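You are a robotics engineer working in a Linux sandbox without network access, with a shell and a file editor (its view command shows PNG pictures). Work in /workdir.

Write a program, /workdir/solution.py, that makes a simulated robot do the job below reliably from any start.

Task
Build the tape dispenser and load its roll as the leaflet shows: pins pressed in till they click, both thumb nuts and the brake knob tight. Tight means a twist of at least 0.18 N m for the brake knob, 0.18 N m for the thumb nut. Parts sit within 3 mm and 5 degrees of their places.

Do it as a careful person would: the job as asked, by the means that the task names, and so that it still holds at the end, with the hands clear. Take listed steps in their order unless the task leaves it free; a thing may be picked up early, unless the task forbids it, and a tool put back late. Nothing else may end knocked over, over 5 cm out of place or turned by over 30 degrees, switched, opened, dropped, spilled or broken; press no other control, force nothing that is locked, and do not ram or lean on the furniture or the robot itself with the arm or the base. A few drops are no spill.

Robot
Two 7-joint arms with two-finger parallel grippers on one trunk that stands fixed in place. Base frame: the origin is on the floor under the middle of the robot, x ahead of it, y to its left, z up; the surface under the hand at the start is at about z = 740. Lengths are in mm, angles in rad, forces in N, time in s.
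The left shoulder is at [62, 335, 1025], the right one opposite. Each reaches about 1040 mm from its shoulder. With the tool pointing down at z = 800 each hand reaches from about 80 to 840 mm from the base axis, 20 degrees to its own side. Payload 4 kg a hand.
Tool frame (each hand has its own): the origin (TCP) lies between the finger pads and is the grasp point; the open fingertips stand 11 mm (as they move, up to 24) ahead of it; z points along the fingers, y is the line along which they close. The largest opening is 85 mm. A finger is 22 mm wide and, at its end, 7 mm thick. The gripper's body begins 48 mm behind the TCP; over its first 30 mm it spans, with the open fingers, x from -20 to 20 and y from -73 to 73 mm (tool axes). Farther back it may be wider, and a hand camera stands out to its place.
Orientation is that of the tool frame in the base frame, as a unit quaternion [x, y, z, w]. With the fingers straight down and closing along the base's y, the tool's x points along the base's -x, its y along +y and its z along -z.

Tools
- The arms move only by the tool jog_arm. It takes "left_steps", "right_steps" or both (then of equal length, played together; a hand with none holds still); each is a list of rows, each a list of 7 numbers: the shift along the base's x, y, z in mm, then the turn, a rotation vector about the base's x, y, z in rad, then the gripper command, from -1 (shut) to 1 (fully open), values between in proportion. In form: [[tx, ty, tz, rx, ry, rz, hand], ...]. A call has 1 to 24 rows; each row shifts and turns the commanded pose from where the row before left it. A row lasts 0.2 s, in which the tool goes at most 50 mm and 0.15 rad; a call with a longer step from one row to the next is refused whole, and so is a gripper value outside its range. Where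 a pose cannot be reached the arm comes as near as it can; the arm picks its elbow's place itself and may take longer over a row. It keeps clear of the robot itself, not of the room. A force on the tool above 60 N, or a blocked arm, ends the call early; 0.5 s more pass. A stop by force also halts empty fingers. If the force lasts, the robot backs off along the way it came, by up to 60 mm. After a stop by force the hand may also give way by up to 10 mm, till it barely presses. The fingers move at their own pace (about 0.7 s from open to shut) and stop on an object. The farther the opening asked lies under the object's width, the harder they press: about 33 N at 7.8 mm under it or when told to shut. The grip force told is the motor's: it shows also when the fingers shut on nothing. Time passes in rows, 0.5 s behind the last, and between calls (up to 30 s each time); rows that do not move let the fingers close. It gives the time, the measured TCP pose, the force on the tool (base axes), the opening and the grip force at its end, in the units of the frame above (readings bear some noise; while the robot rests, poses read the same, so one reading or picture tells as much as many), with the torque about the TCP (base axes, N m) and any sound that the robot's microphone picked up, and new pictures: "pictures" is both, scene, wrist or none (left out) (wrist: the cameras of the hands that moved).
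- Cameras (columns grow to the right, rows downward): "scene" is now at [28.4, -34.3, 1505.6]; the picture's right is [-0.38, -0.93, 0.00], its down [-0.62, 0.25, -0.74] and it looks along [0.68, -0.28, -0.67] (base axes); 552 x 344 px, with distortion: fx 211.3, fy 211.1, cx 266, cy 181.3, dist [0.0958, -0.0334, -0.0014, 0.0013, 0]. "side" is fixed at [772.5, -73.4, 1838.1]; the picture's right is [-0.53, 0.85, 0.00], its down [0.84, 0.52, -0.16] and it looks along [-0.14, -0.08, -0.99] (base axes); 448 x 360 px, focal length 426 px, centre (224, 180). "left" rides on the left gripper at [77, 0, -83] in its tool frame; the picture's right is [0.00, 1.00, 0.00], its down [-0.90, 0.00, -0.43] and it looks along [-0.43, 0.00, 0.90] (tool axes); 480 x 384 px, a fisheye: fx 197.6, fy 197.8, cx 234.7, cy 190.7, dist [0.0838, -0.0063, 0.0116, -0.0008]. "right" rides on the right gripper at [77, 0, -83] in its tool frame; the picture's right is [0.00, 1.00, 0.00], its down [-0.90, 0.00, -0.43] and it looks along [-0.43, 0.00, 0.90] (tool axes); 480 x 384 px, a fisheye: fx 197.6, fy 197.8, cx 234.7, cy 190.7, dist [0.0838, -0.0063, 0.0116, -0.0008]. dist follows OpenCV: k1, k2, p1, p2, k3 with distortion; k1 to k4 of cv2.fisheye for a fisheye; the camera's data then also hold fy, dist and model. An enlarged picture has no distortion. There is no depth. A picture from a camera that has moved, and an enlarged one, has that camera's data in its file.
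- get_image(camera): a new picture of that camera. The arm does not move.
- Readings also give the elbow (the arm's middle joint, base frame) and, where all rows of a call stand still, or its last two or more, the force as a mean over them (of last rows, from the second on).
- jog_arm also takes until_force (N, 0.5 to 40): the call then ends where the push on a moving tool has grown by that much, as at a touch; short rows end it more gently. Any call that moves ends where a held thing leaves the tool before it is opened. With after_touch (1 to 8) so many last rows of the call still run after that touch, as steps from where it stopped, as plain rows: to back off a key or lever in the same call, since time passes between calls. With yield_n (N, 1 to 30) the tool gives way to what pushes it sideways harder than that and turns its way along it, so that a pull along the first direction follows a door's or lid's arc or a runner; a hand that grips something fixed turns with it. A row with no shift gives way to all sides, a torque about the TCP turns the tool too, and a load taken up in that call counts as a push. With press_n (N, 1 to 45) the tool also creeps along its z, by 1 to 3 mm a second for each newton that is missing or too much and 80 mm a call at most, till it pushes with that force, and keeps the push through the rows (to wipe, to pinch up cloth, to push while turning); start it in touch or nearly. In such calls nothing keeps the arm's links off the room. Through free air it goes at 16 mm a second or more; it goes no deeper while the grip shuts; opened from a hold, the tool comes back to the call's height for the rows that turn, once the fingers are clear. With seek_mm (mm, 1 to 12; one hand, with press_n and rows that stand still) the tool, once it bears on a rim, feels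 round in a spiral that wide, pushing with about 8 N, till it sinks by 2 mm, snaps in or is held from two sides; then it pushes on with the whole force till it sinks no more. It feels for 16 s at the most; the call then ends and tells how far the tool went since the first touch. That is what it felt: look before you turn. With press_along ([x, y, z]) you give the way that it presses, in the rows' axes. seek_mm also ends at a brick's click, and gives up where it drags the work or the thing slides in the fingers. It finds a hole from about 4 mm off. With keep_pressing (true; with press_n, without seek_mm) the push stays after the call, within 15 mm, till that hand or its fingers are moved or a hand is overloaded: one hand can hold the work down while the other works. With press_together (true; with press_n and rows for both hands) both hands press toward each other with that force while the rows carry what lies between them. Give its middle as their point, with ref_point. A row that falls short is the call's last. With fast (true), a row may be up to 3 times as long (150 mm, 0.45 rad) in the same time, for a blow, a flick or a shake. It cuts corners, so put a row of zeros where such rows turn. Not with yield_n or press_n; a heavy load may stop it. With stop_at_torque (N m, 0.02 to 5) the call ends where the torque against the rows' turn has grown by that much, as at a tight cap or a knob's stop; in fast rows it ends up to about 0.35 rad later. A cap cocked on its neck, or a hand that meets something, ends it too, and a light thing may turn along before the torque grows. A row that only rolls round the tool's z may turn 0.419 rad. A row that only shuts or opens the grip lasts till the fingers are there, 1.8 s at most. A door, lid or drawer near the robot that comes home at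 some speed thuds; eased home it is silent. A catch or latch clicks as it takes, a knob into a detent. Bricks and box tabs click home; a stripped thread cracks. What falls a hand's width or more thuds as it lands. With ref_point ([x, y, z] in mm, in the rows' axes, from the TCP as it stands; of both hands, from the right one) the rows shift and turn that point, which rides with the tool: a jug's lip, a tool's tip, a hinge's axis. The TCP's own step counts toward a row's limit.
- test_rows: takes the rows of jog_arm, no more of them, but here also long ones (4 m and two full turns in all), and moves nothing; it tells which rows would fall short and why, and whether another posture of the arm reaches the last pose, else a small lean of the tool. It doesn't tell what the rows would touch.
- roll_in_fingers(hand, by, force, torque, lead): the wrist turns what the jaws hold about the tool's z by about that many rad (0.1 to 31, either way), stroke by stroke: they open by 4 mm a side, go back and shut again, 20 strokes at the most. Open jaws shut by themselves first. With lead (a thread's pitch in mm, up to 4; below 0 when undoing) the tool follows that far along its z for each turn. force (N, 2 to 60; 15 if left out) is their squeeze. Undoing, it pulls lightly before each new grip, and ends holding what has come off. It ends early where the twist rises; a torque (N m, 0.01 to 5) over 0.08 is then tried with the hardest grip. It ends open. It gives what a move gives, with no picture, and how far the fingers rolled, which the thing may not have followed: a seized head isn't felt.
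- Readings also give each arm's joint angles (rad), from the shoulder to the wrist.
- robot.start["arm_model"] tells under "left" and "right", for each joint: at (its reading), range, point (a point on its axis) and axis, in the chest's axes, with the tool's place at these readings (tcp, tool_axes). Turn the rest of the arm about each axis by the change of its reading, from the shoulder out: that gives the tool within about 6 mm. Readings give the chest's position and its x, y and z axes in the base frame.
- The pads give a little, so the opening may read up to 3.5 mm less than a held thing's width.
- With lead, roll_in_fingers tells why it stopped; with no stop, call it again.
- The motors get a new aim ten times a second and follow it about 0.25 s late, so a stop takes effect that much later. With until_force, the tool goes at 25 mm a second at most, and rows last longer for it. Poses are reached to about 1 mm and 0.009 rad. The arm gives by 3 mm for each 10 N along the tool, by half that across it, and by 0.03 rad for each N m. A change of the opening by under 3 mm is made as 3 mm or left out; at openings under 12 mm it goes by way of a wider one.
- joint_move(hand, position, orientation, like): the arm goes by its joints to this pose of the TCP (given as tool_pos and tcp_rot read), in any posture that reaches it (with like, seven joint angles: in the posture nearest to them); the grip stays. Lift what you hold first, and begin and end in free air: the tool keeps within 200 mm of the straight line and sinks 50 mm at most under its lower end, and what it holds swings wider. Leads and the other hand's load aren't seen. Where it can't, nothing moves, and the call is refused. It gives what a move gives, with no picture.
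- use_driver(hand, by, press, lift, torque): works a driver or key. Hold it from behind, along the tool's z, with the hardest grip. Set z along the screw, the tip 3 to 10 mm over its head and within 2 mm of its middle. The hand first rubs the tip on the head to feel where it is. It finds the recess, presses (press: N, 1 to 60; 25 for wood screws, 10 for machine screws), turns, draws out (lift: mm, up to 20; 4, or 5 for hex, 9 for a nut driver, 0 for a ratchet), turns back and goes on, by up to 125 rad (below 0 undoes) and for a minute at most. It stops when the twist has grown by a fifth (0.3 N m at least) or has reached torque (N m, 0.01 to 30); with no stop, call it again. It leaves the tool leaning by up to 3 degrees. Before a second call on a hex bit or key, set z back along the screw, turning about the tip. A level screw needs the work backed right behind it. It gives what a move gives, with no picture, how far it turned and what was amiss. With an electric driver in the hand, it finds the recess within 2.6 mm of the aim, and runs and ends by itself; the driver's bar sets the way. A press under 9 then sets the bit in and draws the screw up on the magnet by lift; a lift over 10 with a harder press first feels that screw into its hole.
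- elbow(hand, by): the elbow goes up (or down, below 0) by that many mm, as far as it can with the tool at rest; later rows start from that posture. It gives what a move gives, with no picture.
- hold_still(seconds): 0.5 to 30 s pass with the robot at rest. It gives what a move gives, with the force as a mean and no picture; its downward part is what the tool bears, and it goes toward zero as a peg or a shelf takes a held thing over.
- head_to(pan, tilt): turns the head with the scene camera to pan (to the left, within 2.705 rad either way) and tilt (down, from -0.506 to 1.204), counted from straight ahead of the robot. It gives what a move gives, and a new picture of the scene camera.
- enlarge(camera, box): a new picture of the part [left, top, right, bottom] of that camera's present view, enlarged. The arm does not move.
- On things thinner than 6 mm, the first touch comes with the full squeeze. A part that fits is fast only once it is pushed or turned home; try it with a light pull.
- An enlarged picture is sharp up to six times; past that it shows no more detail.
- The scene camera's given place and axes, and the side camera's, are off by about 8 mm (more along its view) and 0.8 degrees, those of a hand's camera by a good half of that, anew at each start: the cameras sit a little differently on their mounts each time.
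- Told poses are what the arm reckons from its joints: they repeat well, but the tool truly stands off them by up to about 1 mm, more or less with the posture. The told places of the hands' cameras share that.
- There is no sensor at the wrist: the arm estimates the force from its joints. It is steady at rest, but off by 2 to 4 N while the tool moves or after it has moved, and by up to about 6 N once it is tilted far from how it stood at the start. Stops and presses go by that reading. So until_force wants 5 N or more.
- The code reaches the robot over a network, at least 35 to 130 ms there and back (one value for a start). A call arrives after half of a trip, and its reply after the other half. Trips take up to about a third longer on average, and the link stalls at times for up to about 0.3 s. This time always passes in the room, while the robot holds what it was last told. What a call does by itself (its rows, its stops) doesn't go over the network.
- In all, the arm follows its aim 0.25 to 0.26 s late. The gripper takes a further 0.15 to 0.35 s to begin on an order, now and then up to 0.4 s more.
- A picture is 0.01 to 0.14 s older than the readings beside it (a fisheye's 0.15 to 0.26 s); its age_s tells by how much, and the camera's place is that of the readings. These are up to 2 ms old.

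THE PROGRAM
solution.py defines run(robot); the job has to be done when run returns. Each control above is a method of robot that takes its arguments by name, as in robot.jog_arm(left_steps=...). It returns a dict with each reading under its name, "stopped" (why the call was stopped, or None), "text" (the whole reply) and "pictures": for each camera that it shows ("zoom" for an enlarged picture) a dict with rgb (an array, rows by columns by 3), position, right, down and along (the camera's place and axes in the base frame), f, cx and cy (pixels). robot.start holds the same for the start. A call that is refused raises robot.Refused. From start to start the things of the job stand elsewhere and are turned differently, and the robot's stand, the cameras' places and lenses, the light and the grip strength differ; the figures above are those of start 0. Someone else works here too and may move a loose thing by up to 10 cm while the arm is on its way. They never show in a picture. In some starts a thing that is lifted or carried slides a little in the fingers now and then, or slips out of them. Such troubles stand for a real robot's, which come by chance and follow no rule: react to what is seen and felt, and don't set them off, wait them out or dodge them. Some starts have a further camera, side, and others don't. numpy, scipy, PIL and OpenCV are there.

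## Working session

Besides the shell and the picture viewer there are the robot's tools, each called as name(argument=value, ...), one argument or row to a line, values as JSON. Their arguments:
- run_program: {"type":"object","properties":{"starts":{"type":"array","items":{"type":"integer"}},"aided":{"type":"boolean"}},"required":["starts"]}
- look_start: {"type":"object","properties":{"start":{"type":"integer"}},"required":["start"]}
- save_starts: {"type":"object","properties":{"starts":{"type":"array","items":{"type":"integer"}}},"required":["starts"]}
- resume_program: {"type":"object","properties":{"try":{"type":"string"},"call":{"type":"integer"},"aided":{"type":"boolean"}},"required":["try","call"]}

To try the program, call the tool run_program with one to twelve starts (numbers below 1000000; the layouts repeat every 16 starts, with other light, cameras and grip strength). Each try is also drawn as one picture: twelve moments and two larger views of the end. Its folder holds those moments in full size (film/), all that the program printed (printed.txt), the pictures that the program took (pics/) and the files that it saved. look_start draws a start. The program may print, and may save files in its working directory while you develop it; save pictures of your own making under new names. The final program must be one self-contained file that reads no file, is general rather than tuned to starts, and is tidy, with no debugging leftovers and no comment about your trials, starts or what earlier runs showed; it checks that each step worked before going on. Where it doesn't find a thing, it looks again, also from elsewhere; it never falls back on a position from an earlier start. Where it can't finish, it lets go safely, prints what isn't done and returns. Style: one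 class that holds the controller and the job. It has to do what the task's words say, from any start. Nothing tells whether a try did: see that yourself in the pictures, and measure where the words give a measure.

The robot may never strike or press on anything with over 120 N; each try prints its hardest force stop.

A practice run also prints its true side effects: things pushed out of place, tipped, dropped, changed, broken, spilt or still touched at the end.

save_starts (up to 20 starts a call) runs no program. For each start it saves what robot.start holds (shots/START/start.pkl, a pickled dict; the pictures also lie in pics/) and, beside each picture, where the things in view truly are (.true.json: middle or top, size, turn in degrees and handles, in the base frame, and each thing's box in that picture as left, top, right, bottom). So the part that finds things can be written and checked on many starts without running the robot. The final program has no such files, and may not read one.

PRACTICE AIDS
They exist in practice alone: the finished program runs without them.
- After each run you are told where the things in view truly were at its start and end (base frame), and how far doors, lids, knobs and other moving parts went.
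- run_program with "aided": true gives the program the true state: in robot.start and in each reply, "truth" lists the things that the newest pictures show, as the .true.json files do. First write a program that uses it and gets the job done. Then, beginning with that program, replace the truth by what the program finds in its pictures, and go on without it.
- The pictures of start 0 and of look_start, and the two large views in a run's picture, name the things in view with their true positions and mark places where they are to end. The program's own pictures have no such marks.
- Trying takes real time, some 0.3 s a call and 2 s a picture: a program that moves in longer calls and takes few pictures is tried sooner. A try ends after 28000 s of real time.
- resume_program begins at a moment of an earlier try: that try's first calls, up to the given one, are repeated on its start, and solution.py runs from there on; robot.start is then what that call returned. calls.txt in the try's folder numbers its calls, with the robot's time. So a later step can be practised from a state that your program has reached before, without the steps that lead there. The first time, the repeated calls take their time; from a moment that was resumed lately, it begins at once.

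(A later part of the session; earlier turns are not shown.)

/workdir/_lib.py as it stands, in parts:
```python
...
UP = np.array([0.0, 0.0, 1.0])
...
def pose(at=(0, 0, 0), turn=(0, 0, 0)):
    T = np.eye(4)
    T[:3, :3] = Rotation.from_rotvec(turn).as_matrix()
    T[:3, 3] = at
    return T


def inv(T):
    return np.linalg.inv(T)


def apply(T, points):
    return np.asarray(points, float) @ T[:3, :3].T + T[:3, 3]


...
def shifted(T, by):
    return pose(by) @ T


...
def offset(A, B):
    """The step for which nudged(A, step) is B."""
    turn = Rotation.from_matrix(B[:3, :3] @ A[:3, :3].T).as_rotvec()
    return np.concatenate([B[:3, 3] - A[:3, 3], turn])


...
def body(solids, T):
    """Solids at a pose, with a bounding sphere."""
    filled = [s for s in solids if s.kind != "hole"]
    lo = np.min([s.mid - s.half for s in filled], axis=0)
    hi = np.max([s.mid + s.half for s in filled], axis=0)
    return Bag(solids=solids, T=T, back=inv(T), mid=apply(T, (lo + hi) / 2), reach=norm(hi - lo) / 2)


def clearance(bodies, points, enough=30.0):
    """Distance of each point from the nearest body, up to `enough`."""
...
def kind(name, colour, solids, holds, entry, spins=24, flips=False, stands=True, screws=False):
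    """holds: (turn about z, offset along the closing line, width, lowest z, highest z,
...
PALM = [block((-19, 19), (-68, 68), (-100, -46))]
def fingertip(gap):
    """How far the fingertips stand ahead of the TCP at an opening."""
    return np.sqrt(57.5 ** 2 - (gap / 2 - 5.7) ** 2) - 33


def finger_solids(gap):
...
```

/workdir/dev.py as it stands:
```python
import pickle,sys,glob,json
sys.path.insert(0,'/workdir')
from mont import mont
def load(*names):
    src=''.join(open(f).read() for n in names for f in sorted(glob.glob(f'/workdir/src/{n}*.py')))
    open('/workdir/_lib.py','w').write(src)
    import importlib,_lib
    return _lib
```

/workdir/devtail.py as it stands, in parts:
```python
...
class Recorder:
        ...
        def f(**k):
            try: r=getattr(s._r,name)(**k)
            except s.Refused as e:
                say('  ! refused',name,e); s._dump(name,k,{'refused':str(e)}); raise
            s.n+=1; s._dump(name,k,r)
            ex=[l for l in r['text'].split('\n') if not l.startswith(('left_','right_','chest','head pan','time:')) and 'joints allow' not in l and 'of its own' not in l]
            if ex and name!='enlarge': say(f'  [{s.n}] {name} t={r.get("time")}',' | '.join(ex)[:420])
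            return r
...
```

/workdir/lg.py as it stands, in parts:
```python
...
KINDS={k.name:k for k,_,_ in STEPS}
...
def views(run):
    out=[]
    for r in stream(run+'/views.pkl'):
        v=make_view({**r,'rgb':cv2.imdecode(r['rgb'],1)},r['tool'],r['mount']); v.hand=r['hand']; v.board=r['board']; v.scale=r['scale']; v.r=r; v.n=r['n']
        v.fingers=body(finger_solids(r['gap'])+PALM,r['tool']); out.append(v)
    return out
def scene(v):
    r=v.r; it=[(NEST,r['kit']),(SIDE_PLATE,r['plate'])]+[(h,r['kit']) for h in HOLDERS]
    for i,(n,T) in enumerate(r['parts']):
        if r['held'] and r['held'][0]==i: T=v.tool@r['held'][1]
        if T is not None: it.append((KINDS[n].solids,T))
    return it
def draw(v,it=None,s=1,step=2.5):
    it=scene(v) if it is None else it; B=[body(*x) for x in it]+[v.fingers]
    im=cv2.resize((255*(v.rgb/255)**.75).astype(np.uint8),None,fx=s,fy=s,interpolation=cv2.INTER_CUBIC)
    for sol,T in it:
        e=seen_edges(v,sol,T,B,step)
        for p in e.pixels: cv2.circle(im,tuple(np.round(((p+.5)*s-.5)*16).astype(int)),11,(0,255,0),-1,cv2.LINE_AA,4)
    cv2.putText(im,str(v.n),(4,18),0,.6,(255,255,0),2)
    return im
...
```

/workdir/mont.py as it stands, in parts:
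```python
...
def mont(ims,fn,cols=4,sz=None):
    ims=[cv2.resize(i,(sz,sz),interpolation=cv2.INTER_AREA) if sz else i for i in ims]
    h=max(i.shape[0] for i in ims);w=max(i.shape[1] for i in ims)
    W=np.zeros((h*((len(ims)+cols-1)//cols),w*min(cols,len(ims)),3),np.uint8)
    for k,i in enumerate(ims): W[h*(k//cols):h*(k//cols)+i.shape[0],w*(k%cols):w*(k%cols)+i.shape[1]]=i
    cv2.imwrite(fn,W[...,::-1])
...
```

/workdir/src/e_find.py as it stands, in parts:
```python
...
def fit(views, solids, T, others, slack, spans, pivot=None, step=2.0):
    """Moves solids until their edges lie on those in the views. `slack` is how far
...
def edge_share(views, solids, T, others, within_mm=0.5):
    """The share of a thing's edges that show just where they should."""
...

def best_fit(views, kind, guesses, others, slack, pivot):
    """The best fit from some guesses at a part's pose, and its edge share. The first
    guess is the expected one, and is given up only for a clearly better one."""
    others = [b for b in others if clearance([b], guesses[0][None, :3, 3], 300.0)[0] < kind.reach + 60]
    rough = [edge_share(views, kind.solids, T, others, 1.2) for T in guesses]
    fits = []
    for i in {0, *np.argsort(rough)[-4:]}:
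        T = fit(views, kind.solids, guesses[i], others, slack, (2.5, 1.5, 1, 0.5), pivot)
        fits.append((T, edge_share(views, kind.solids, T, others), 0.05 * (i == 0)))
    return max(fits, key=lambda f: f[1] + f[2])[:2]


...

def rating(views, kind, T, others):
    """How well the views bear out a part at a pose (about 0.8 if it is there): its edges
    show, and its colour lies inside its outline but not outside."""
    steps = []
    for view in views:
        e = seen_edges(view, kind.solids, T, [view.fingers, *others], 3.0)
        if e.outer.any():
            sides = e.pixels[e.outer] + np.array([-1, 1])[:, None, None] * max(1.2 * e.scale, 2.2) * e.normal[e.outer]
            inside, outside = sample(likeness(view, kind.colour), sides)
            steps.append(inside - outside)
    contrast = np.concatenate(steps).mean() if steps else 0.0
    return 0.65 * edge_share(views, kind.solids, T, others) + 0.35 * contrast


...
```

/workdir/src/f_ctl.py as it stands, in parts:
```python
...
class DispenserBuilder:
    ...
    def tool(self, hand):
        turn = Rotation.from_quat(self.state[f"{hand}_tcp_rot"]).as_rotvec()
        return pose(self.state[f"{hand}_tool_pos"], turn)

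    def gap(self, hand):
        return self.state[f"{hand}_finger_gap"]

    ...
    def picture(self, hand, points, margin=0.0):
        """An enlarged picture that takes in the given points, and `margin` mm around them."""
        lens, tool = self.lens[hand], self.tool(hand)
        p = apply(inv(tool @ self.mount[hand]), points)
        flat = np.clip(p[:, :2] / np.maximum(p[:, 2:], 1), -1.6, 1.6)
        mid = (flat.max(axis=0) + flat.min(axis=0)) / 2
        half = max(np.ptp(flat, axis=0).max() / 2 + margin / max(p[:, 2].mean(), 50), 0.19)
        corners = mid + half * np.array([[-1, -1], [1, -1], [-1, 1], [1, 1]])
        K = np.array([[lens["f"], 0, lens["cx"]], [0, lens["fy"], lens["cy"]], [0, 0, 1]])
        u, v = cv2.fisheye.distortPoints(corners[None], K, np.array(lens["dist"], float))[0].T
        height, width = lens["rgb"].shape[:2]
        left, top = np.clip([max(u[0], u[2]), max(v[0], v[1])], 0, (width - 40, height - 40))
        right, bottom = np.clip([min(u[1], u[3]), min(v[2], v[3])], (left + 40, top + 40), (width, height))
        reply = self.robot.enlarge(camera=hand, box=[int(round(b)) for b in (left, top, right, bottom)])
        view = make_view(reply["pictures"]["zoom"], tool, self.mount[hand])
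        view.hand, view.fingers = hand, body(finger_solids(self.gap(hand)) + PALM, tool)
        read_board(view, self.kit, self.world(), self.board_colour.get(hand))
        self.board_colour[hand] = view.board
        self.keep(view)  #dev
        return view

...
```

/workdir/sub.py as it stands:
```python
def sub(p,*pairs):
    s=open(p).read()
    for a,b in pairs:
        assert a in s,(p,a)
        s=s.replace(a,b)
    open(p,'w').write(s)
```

View /workdir/pics/a.png

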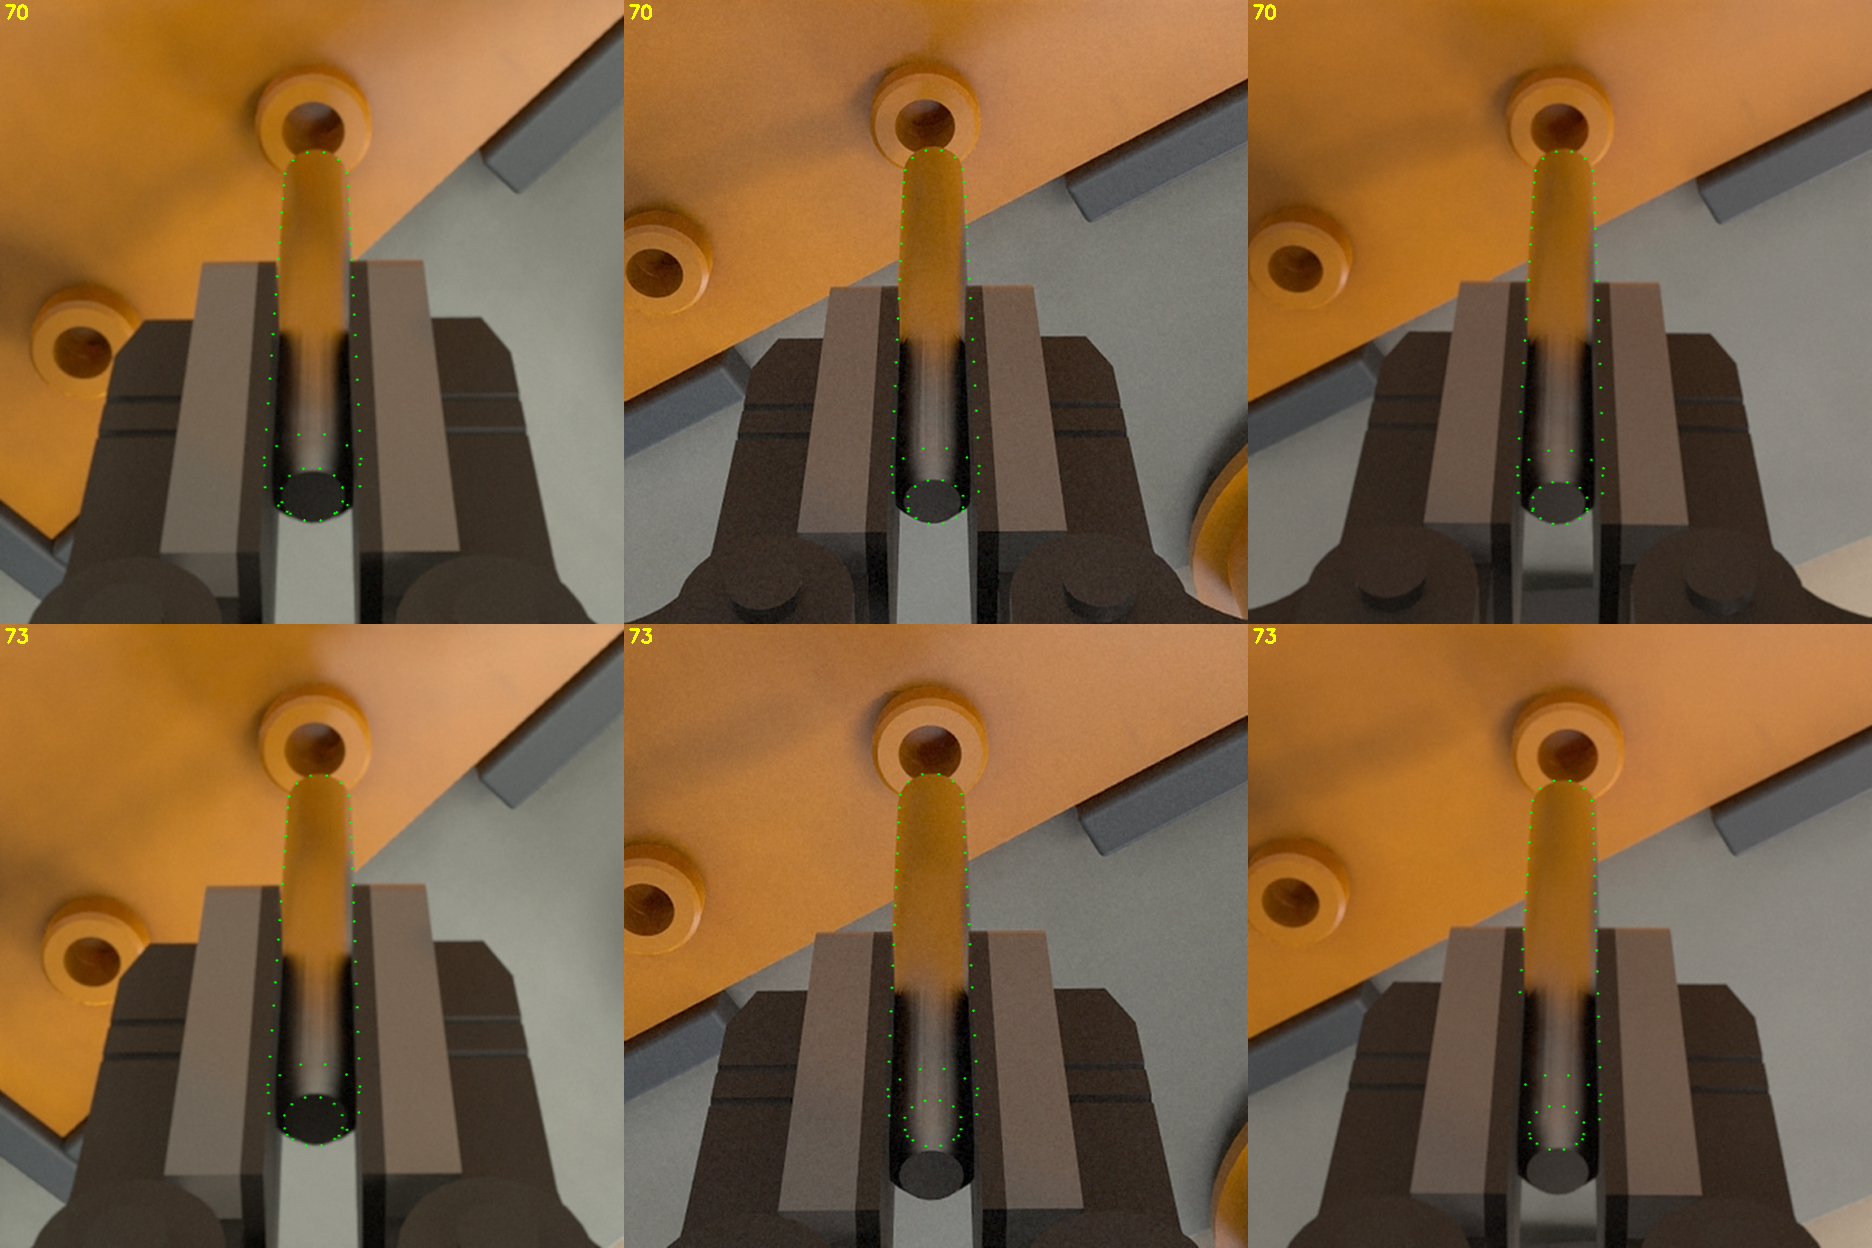

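```bash
cd /workdir && for s in 4 7 11 12; do echo "## $s"; awk '/^==/{st=$3" "$4} /in hand/{sub(/ *in hand/,""); printf "%s%s; ", st, $0}' runs/014_start$s/notes.txt | sed 's/  */ /g' | tr ';' '\n' | awk '{g=$0; gsub(/[\[\]]/," ",g); n=split(g,a," "); m=0; for(i=3;i<=8;i++){v=a[i]<0?-a[i]:a[i]; if(v>m)m=v}; if(m>1.0||a[9]<0.75) print $0}'; done; grep -v '   glide' runs/014_start4/notes.txt | awk '/== step 2/{p=1} /== step 3/{p=0} p' | cut -c1-200;  grep -v '   glide' runs/014_start7/notes.txt | awk '/== step 5/{p=1} /== step 6/{p=0} p' | cut -c1-250
```

```text
## 4
 1 axle [-0.05 -0.03 0.11 0.16 0.24 0. ] 0.74
 5 tape [-1.16 0.11 0.19 0.07 -1.37 -0.11] 0.85
 8 thumb [-0.79 -0.17 0.99 0. -1.3 -0. ] 0.83
 
## 7
 5 tape [-3.74 -0.27 5.44 0.01 1.04 0.09] 0.86
 6 cheek [-1.05 -0.14 0.65 0.03 -0.21 0.26] 0.88
 7 thumb [-0.36 -0.03 0.17 0.03 -0.24 -0.02] 0.73
 
## 11
 3 pressure [ 0.16 -0.21 -1.08 0.3 -0.21 0.12] 0.9
 5 tape [-1.43 -0.22 0.45 0.13 -1.75 -0.05] 0.83
 5 tape [ 0.72 0.27 -0.34 -0.23 1.19 0.02] 0.83
 8 thumb [ 0.13 -0.01 0.76 -0.02 0. 0.02] 0.73
 9 brake [-0.54 0.06 1.18 -0. -0.58 0. ] 0.84
 
## 12
 5 tape [-3.14 -0.04 3.66 0.27 1.2 -0.38] 0.92
 5 tape [ 0.83 -0.05 0.06 -0.03 1.1 -0.05] 0.92
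 5 tape [-0.96 -0.1 0.14 0.11 -1.08 -0.03] 0.92
 
== step 2 guide roller call 120 t=192.5 cpu=51 mem=223
inspected guide roller [1.86 6.81 0.87] 0.45 10.13
  !! it is not where it was seen 126
inspected guide roller [-29.64 -25.89   2.11] 0.11 90.0
  !! it is not where it was seen 156
inspected guide roller [-12.1   23.22 -10.08] 0.15 0.0
  !! it is not where it was seen 177
  !! it was not found 218
inspected guide roller [-0.21  0.24 -0.5 ] 0.65 0.02
  move right True 0.13 0.0 [ 0.    0.   47.84] 0.02
  hover [-0.14  0.06  0.07 -0.   -0.    0.  ] 0.89
  shut 20.0 20 [-0.13  0.   -0.58 -0.   -0.    0.  ]
  in hand [ 0.16 -0.35 -0.17  0.21  0.06 -0.  ] 0.95
  plate [-0.33 -0.06 -0.18 -0.    0.   -0.01] 0.8
  pin tip [ 0.76 -0.25 -0.03]
  lowered [ 0.11  0.61 -4.87 -0.11  0.01 -0.08] [-1.3, -2.8, -1.8]
  lowered [ 0.27  0.05 -0.07 -0.11  0.01 -0.08] [-2.5, -0.7, 2.0]
  in hand [-0.02  0.02  0.24  0.04  0.24 -0.  ] 0.91
  sits [ 0.42 -0.17 -0.25 -0.01 -0.07 -0.  ] 0.87
== step 5 tape wiper call 217 t=368.3 cpu=74 mem=226
stored tape wiper [-0.67 -0.97  0.4  -0.01 -0.01  0.  ] 0.76
  move left True 0.05 0.0 [ 0.    0.   56.38] 0.55
  hover [ 0.38  0.24 -0.06  0.    0.    0.  ] 0.94
  shut 4.0 4 [ 0.37 -0.    0.3  -0.   -0.    0.  ]
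  in hand [-3.74 -0.27  5.44  0.01  1.04  0.09] 0.86
  in hand [ 0.06  0.07  0.09 -0.2   0.21  0.06] 0.87
  plate [ 0.28 -0.26 -0.14 -0.02 -0.01 -0.16] 0.79
  lowered [ 0.61 -0.2  -4.92  0.18 -0.04  0.07] [-1.3, -0.5, 2.2]
  [244] jog_arm t=407.1 stopped in row 6 (left hand): the force on the tool changed by as much as was asked; the commanded pose now lies on the row's line, as far along as the tool got
  lowered [ 0.95 -0.5   6.96  0.18 -0.26  0.07] [-1.3, 0.0, 2.3]
  in hand [-0.09  0.03  0.06 -0.12 -0.07  0.13] 0.88
  [247] jog_arm t=417.1 the left tool went since the first touch: [-4.4, 2.8, -12.0] | stopped in row 2 (left hand): it sank and bears again, or is held from two sides; the commanded pose is now the measured one
  lowered [-3.69  1.51 -2.78 -1.2   0.04 -0.04] [-0.3, -1.7, 0.5]
  in hand [ 0.23 -0.11  0.   -0.14  0.28  0.12] 0.92
  sits [-0.1   1.23  0.44 -0.08 -0.02  0.22] 0.95
```

```bash
cd /workdir && python - <<'E'
from sub import sub
s=open('src/e_find.py').read()
a=s.index("def best_fit("); b=s.index("def rating(")
s=s[:a]+'''def best_fit(views, kind, guesses, doubts, others, slack, pivot):
    """The best fit from some guesses at a part's pose, and its edge share. A guess has to be
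    better by its doubt than the first, which is the expected one."""
    others = [b for b in others if clearance([b], guesses[0][None, :3, 3], 300.0)[0] < kind.reach + 60]
    rough = [edge_share(views, kind.solids, T, others, 1.2) - 0.5 * doubt for T, doubt in zip(guesses, doubts)]
    fits = []
    for i in {0, *np.argsort(rough)[-5:]}:
        T = fit(views, kind.solids, guesses[i], others, slack, (2.5, 1.5, 1, 0.5), pivot)
        fits.append((T, edge_share(views, kind.solids, T, others), doubts[i]))
    return max(fits, key=lambda f: f[1] - f[2])[:2]


def fit_between_pads(view, kind, T, pads, others):
    """A held part can only have slid along the pads, most likely lengthwise, and swung between them."""
    slides = np.array(list(itertools.product((0, -3, 3), (0, -8, -6, -4, -2, 2, 4, 6, 8, 10, 12, 14), (0, -0.12, 0.12))))
    guesses = [pads @ pose((x, 0, z), (0, swing, 0)) @ inv(pads) @ T for x, z, swing in slides]
    doubts = np.abs(slides) @ (0.025, 0.003, 0.3) + 0.05 * slides.any(axis=1)
    return best_fit([view], kind, guesses, doubts, others, (0.4, 0.3, 0.8, 0.006, 0.015, 0.006), pads)


def fit_on_post(views, kind, T, others):
    """A part on its post can only sit too high."""
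    guesses = [shifted(T, UP * z) for z in (0, 3, 6, 9)]
    return best_fit(views, kind, guesses, (0, 0.06, 0.07, 0.08), others, (0.4, 0.4, 1.5, 0.005, 0.005, 0.01),
                    pose(apply(T, kind.mid)))


'''+s[b:]
open('src/e_find.py','w').write(s)
sub('src/f_ctl.py',("view.hand, view.fingers = hand, body(finger_solids(self.gap(hand)) + PALM, tool)","view.hand, view.fingers = hand, body(finger_solids(self.gap(hand) - 1.8 * bool(self.held)) + PALM, tool)"))
sub('lg.py',("finger_solids(r['gap'])","finger_solids(r['gap']-1.8*bool(r['held']))"))
E
cat > t_hold.py <<'E'
from lg import *
import time
rng=np.random.default_rng(0)
res={}
for d in sys.argv[1:]:
    V=views(d); last=None
    for v in V:
        h=v.r['held']
        if not h: last=None; continue
        if last is not None: continue
        last=h; kind=KINDS[v.r['parts'][h[0]][0]]
        oth=[body(*x) for i,x in enumerate(scene(v)) if not np.allclose(x[1],v.tool@h[1])]
        pads=v.tool@pose((0,0,fingertip(h[2])-8)); T=v.tool@h[1]
        t=time.time(); F,sh=fit_between_pads(v,kind,T,pads,oth); t=time.time()-t
        o=offset(h[1],inv(v.tool)@F)*(1,1,1,57,57,57)
        out=[]
        for z in (2.5,5,9):
            G,s2=fit_between_pads(v,kind,v.tool@pose((0,0,-z))@h[1],pads,oth); out.append(offset(inv(v.tool)@F,inv(v.tool)@G)[[0,2]])
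        res.setdefault(kind.name,[]).append([o[0],o[2],o[4],sh,t,*np.ravel(out)])
for k,r in res.items():
    r=np.array(r); print(k,len(r),'max x,z,swing',np.abs(r[:,:3]).max(0),'mean',r[:,:3].mean(0),'share',r[:,3].min().round(2),r[:,3].mean().round(2),'t',r[:,4].mean().round(1),'slid errs',np.abs(r[:,5:]).max(0))
E
export OMP_NUM_THREADS=1; (python t_hold.py runs/014_start{4,0,1,6,7} > /tmp/a.txt &  python t_hold.py runs/014_start{11,12,13} > /tmp/b.txt; wait); cat /tmp/a.txt /tmp/b.txt; rm -f pics/a.png; python lg.py runs/014_start4 120 240 2>/dev/null || python - <<'E'
from lg import *
V=[v for v in views('runs/014_start4') if 120<v.n<=132 or 218<v.n<230]
mont([draw(v) for v in V],'pics/a.png',4)
E
```

```text
axle pin 8 max x,z,swing [3.69 6.43 7.72] mean [-0.22 -0.7   1.24] share 0.77 0.91 t 1.2 slid errs [0.33 0.78 0.35 0.39 3.65 2.38]
guide roller 2 max x,z,swing [0.25 0.35 0.01] mean [ 0.05 -0.01 -0.01] share 0.93 0.95 t 1.5 slid errs [0.29 0.67 0.11 0.26 0.11 0.26]
pressure roller 2 max x,z,swing [0.75 0.26 0.25] mean [-0.41  0.   -0.18] share 0.88 0.89 t 1.4 slid errs [0.42 0.91 0.21 0.46 0.21 0.46]
hand grip 2 max x,z,swing [0.29 0.29 0.31] mean [-0.15  0.11 -0.2 ] share 0.95 0.96 t 1.5 slid errs [0.06 0.07 0.05 0.08 0.07 0.08]
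tape wiper 2 max x,z,swing [0.41 0.6  0.43] mean [-0.25  0.33 -0.28] share 0.85 0.87 t 1.0 slid errs [0.65 2.26 0.57 2.49 0.57 2.49]
cheek plate 2 max x,z,swing [1.04 0.98 0.25] mean [-0.61  0.81  0.02] share 0.9 0.9 t 3.9 slid errs [0.02 0.06 0.19 0.05 0.19 0.05]
thumb nut 6 max x,z,swing [0.27 0.35 0.76] mean [-0.12  0.17 -0.1 ] share 0.72 0.81 t 1.2 slid errs [0.64 1.09 0.23 0.41 0.23 0.41]
brake washer 1 max x,z,swing [0.23 0.27 0.08] mean [-0.23  0.27 -0.08] share 0.88 0.88 t 1.3 slid errs [0.4  0.59 0.16 0.23 0.16 0.23]
roll hub 1 max x,z,swing [0.02 0.14 0.19] mean [ 0.02 -0.14 -0.19] share 0.9 0.9 t 4.5 slid errs [0.02 0.06 0.02 0.07 0.02 0.07]
tape roll 1 max x,z,swing [0.01 0.44 0.02] mean [-0.01 -0.44 -0.02] share 0.9 0.9 t 3.8 slid errs [0.02 0.06 0.02 0.07 0.02 0.07]
brake collar 1 max x,z,swing [0.15 0.18 0.02] mean [ 0.15 -0.18 -0.02] share 0.96 0.96 t 1.1 slid errs [0.34 0.5  0.16 0.25 0.16 0.25]
brake knob 2 max x,z,swing [0.26 0.47 0.4 ] mean [-0.16  0.28 -0.31] share 0.84 0.85 t 1.7 slid errs [0.35 0.34 0.14 0.14 0.14 0.14]
axle pin 6 max x,z,swing [0.52 0.61 0.38] mean [-0.04 -0.08  0.05] share 0.91 0.92 t 1.3 slid errs [0.26 0.75 0.12 0.29 0.12 0.29]
guide roller 2 max x,z,swing [0.38 0.54 0.26] mean [-0.02 -0.25 -0.15] share 0.92 0.93 t 1.4 slid errs [0.23 0.49 0.08 0.14 0.08 0.14]
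pressure roller 2 max x,z,swing [0.67 1.07 0.2 ] mean [-0.26 -0.65 -0.14] share 0.91 0.91 t 1.4 slid errs [0.12 0.24 0.17 0.36 0.04 0.09]
hand grip 2 max x,z,swing [0.09 0.1  0.19] mean [-0.08  0.07 -0.07] share 0.96 0.96 t 1.6 slid errs [0.06 0.07 0.07 0.08 0.07 0.08]
tape wiper 2 max x,z,swing [0.26 0.32 0.26] mean [-0.21  0.18 -0.19] share 0.85 0.89 t 0.9 slid errs [0.18 2.52 0.37 4.66 0.31 2.64]
cheek plate 2 max x,z,swing [0.76 0.79 0.11] mean [-0.4   0.73  0.05] share 0.89 0.89 t 4.0 slid errs [0.01 0.03 0.   0.01 0.   0.01]
thumb nut 6 max x,z,swing [0.25 0.74 0.3 ] mean [-0.04  0.26  0.03] share 0.71 0.81 t 1.3 slid errs [0.68 1.27 0.22 0.31 0.22 0.31]
brake washer 1 max x,z,swing [0.21 0.72 0.03] mean [-0.21  0.72  0.03] share 0.84 0.84 t 1.3 slid errs [0.5  0.74 0.18 0.25 0.18 0.25]
roll hub 1 max x,z,swing [0.09 0.51 0.14] mean [-0.09  0.51  0.14] share 0.86 0.86 t 4.5 slid errs [0.02 0.05 0.02 0.06 0.02 0.06]
tape roll 1 max x,z,swing [0.56 0.36 0.01] mean [-0.56 -0.36  0.01] share 0.85 0.85 t 4.0 slid errs [0.03 0.09 0.05 0.13 0.05 0.13]
brake collar 1 max x,z,swing [0.13 0.41 0.08] mean [-0.13 -0.41  0.08] share 0.94 0.94 t 1.1 slid errs [0.34 0.53 0.97 1.87 0.14 0.22]
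brake knob 2 max x,z,swing [0.32 0.62 0.19] mean [-0.25  0.35 -0.16] share 0.82 0.83 t 1.7 slid errs [0.41 0.39 0.12 0.12 0.12 0.12]
```

View /workdir/pics/a.png

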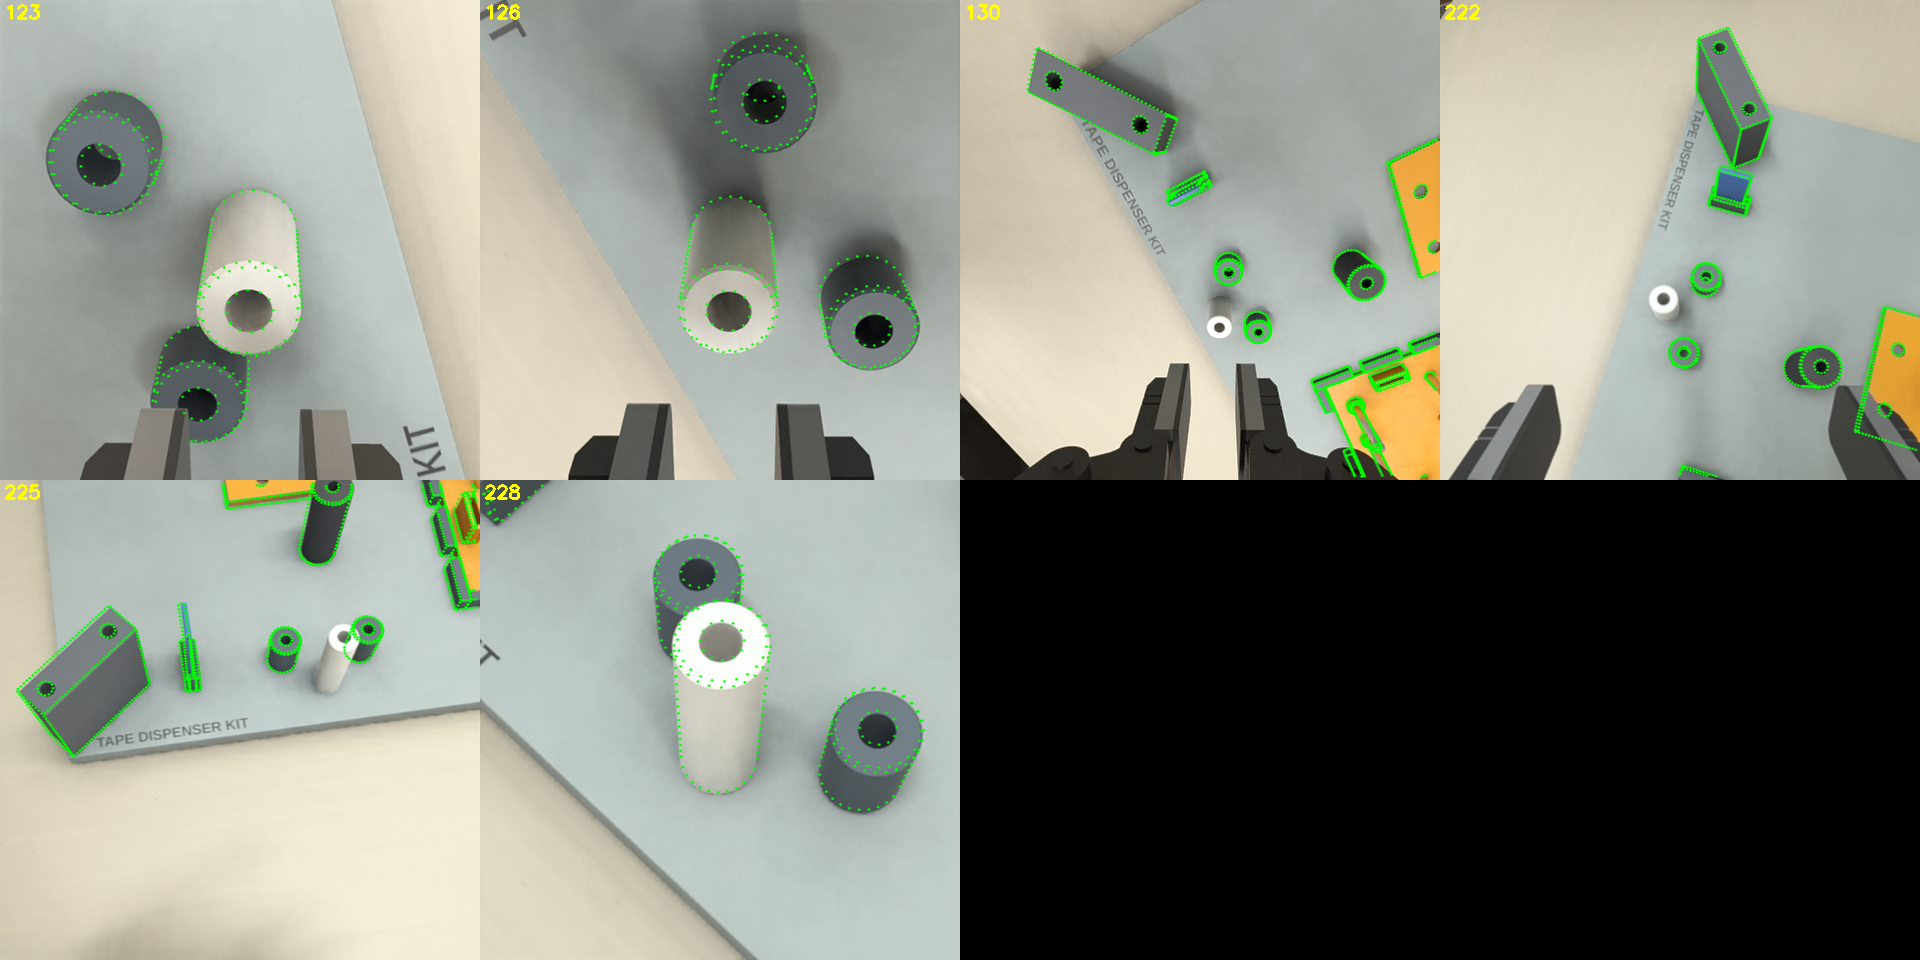

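```bash
cd /workdir && for s in 0 1 6 13; do echo "## $s"; grep -v '   glide' runs/014_start$s/notes.txt | awk '/did not stay/{p=1} p' | grep -v push | cut -c1-150 | head -24; done; rm -f pics/a.png; OMP_NUM_THREADS=1 python - <<'E'
from lg import *
ims=[]
for s,a in ((0,128),(1,123),(6,122),(13,159)):
    V=[v for v in views(f'runs/014_start{s}') if v.n>a][:4]
    ims+=[draw(v) for v in V]
mont(ims,'pics/a.png',4)
E
```

```text
## 0
  !! it did not stay on 128
inspected axle pin [68.18 -2.7  -1.36] 0.54 90.0
  !! no grasp is free 142
inspected axle pin [-0.45 -0.46 -2.95] 0.61 90.16
  !! no grasp is free 149
inspected axle pin [-12.12   6.15   2.61] 0.68 90.0
  !! no grasp is free 157
inspected axle pin [12.33 -6.26  0.32] 0.58 90.0
  !! no grasp is free 164
inspected axle pin [-0.03  1.59 -1.8 ] 0.62 92.1
  !! no grasp is free 172
inspected axle pin [ 1.26 -0.33  1.03] 0.66 91.05
  !! no grasp is free 179
inspected axle pin [-62.88  23.01  -1.05] 0.71 90.36
  !! no grasp is free 187
inspected axle pin [ 61.88 -23.2    1.97] 0.51 90.0
  !! it is not where it was seen 195
inspected axle pin [-13.07 -50.45   3.66] 0.29 90.0
  !! it is not where it was seen 208
inspected axle pin [  7.9  -31.83 -10.7 ] 0.27 71.55
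  !! it is not where it was seen 221
inspected axle pin [-1.05 10.01  7.  ] 0.62 90.0
  !! no grasp is free 259
## 1
  !! it did not stay on 123
inspected axle pin [ -1.54   0.66 -22.82] 0.36 13.69
  !! it is not where it was seen 136
inspected axle pin [ 26.21 -16.12  -5.09] 0.54 90.0
  move left False 3.65 97.5 [22.34  0.   54.63] 7.5
  hover [-0.    0.12 -0.01 -0.   -0.    0.  ] 0.62
  shut 7.5 8 [-0.18  0.   -0.72 -0.   -0.   -0.  ]
  in hand [-4.15  0.01 -7.06  0.06  8.73  0.15] 0.81
  lowered [-0.29  0.09 -0.66 -0.2  -0.19 -0.12] [0.4, 0.7, 1.6]
inspected axle pin [  2.73  -0.62 -13.82] 0.32 60.92
  !! it is not where it was seen 172
inspected axle pin [ 2.77 -2.74  0.85] 0.47 90.0
  !! it is not where it was seen 193
inspected axle pin [-2.71  8.31  0.15] 0.57 90.0
  !! no grasp is free 224
inspected axle pin [ 1.31 66.32 -0.13] 0.6 90.0
  !! no grasp is free 231
inspected axle pin [ -1.36 -64.96  -0.13] 0.62 90.0
  !! no grasp is free 238
inspected axle pin [ 0.04 -1.11  0.18] 0.58 90.0
  !! no grasp is free 245
inspected axle pin [-0.19  1.    0.11] 0.61 90.0
  !! no grasp is free 252
inspected axle pin [-0.95 -0.8  -6.43] 0.7 87.43
## 6
  !! it did not stay on 122
inspected axle pin [69.57  1.82  0.94] 0.63 90.0
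  !! no grasp is free 136
inspected axle pin [-4.28  0.26  4.19] 0.39 87.34
  !! it is not where it was seen 143
inspected axle pin [ 6.82 36.3   2.01] 0.47 39.07
  !! it is not where it was seen 157
inspected axle pin [60.2  -7.78 -0.45] 0.58 39.07
  move right True 0.41 7.5 [-2.41  0.   67.82] 31.57
  hover [-0.28 -0.25 -0.05 -0.   -0.    0.  ] 0.35
  !! it has moved 175
inspected axle pin [-20.67   8.14   3.11] 0.47 21.72
  !! it is not where it was seen 182
inspected axle pin [-0.59 -0.36 10.87] 0.3 90.0
  !! it is not where it was seen 195
inspected axle pin [ 46.4    1.41 -17.94] 0.42 11.83
  !! it is not where it was seen 208
inspected axle pin [ 14.31 -47.99  -3.9 ] 0.36 39.53
  !! it is not where it was seen 229
  !! it was not found 270
inspected axle pin [ 10.76 -17.3    1.88] 0.27 25.37
  !! it is not where it was seen 283
inspected axle pin [ 0.39 -0.2  -0.07] 0.34 90.0
  !! it is not where it was seen 296
## 13
  !! it did not stay on 159
inspected axle pin [-0.8   2.49 -0.67] 0.55 90.0
  !! no grasp is free 190
inspected axle pin [ 0.11  1.3  -0.03] 0.53 90.0
  !! no grasp is free 197
inspected axle pin [ -0.2   28.03 -15.74] 0.35 0.0
  !! it is not where it was seen 204
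inspected axle pin [ 0.33 -2.86 12.18] 0.55 90.0
  !! no grasp is free 217
inspected axle pin [-5.16  4.49  1.5 ] 0.43 92.51
  !! it is not where it was seen 224
inspected axle pin [71.99 -3.66 -4.45] 0.55 91.96
  !! no grasp is free 237
inspected axle pin [-83.4    5.85  10.91] 0.45 90.0
  !! it is not where it was seen 244
inspected axle pin [ 54.47 -49.47   3.05] 0.12 90.0
  !! it is not where it was seen 257
inspected axle pin [-11.34  -3.79  15.35] 0.46 90.0
  !! it is not where it was seen 279
inspected axle pin [ -0.88 -29.99   4.72] 0.62 90.0
  !! no grasp is free 318
inspected axle pin [ 1.26 72.77 -1.37] 0.49 62.68
  !! it is not where it was seen 325
```

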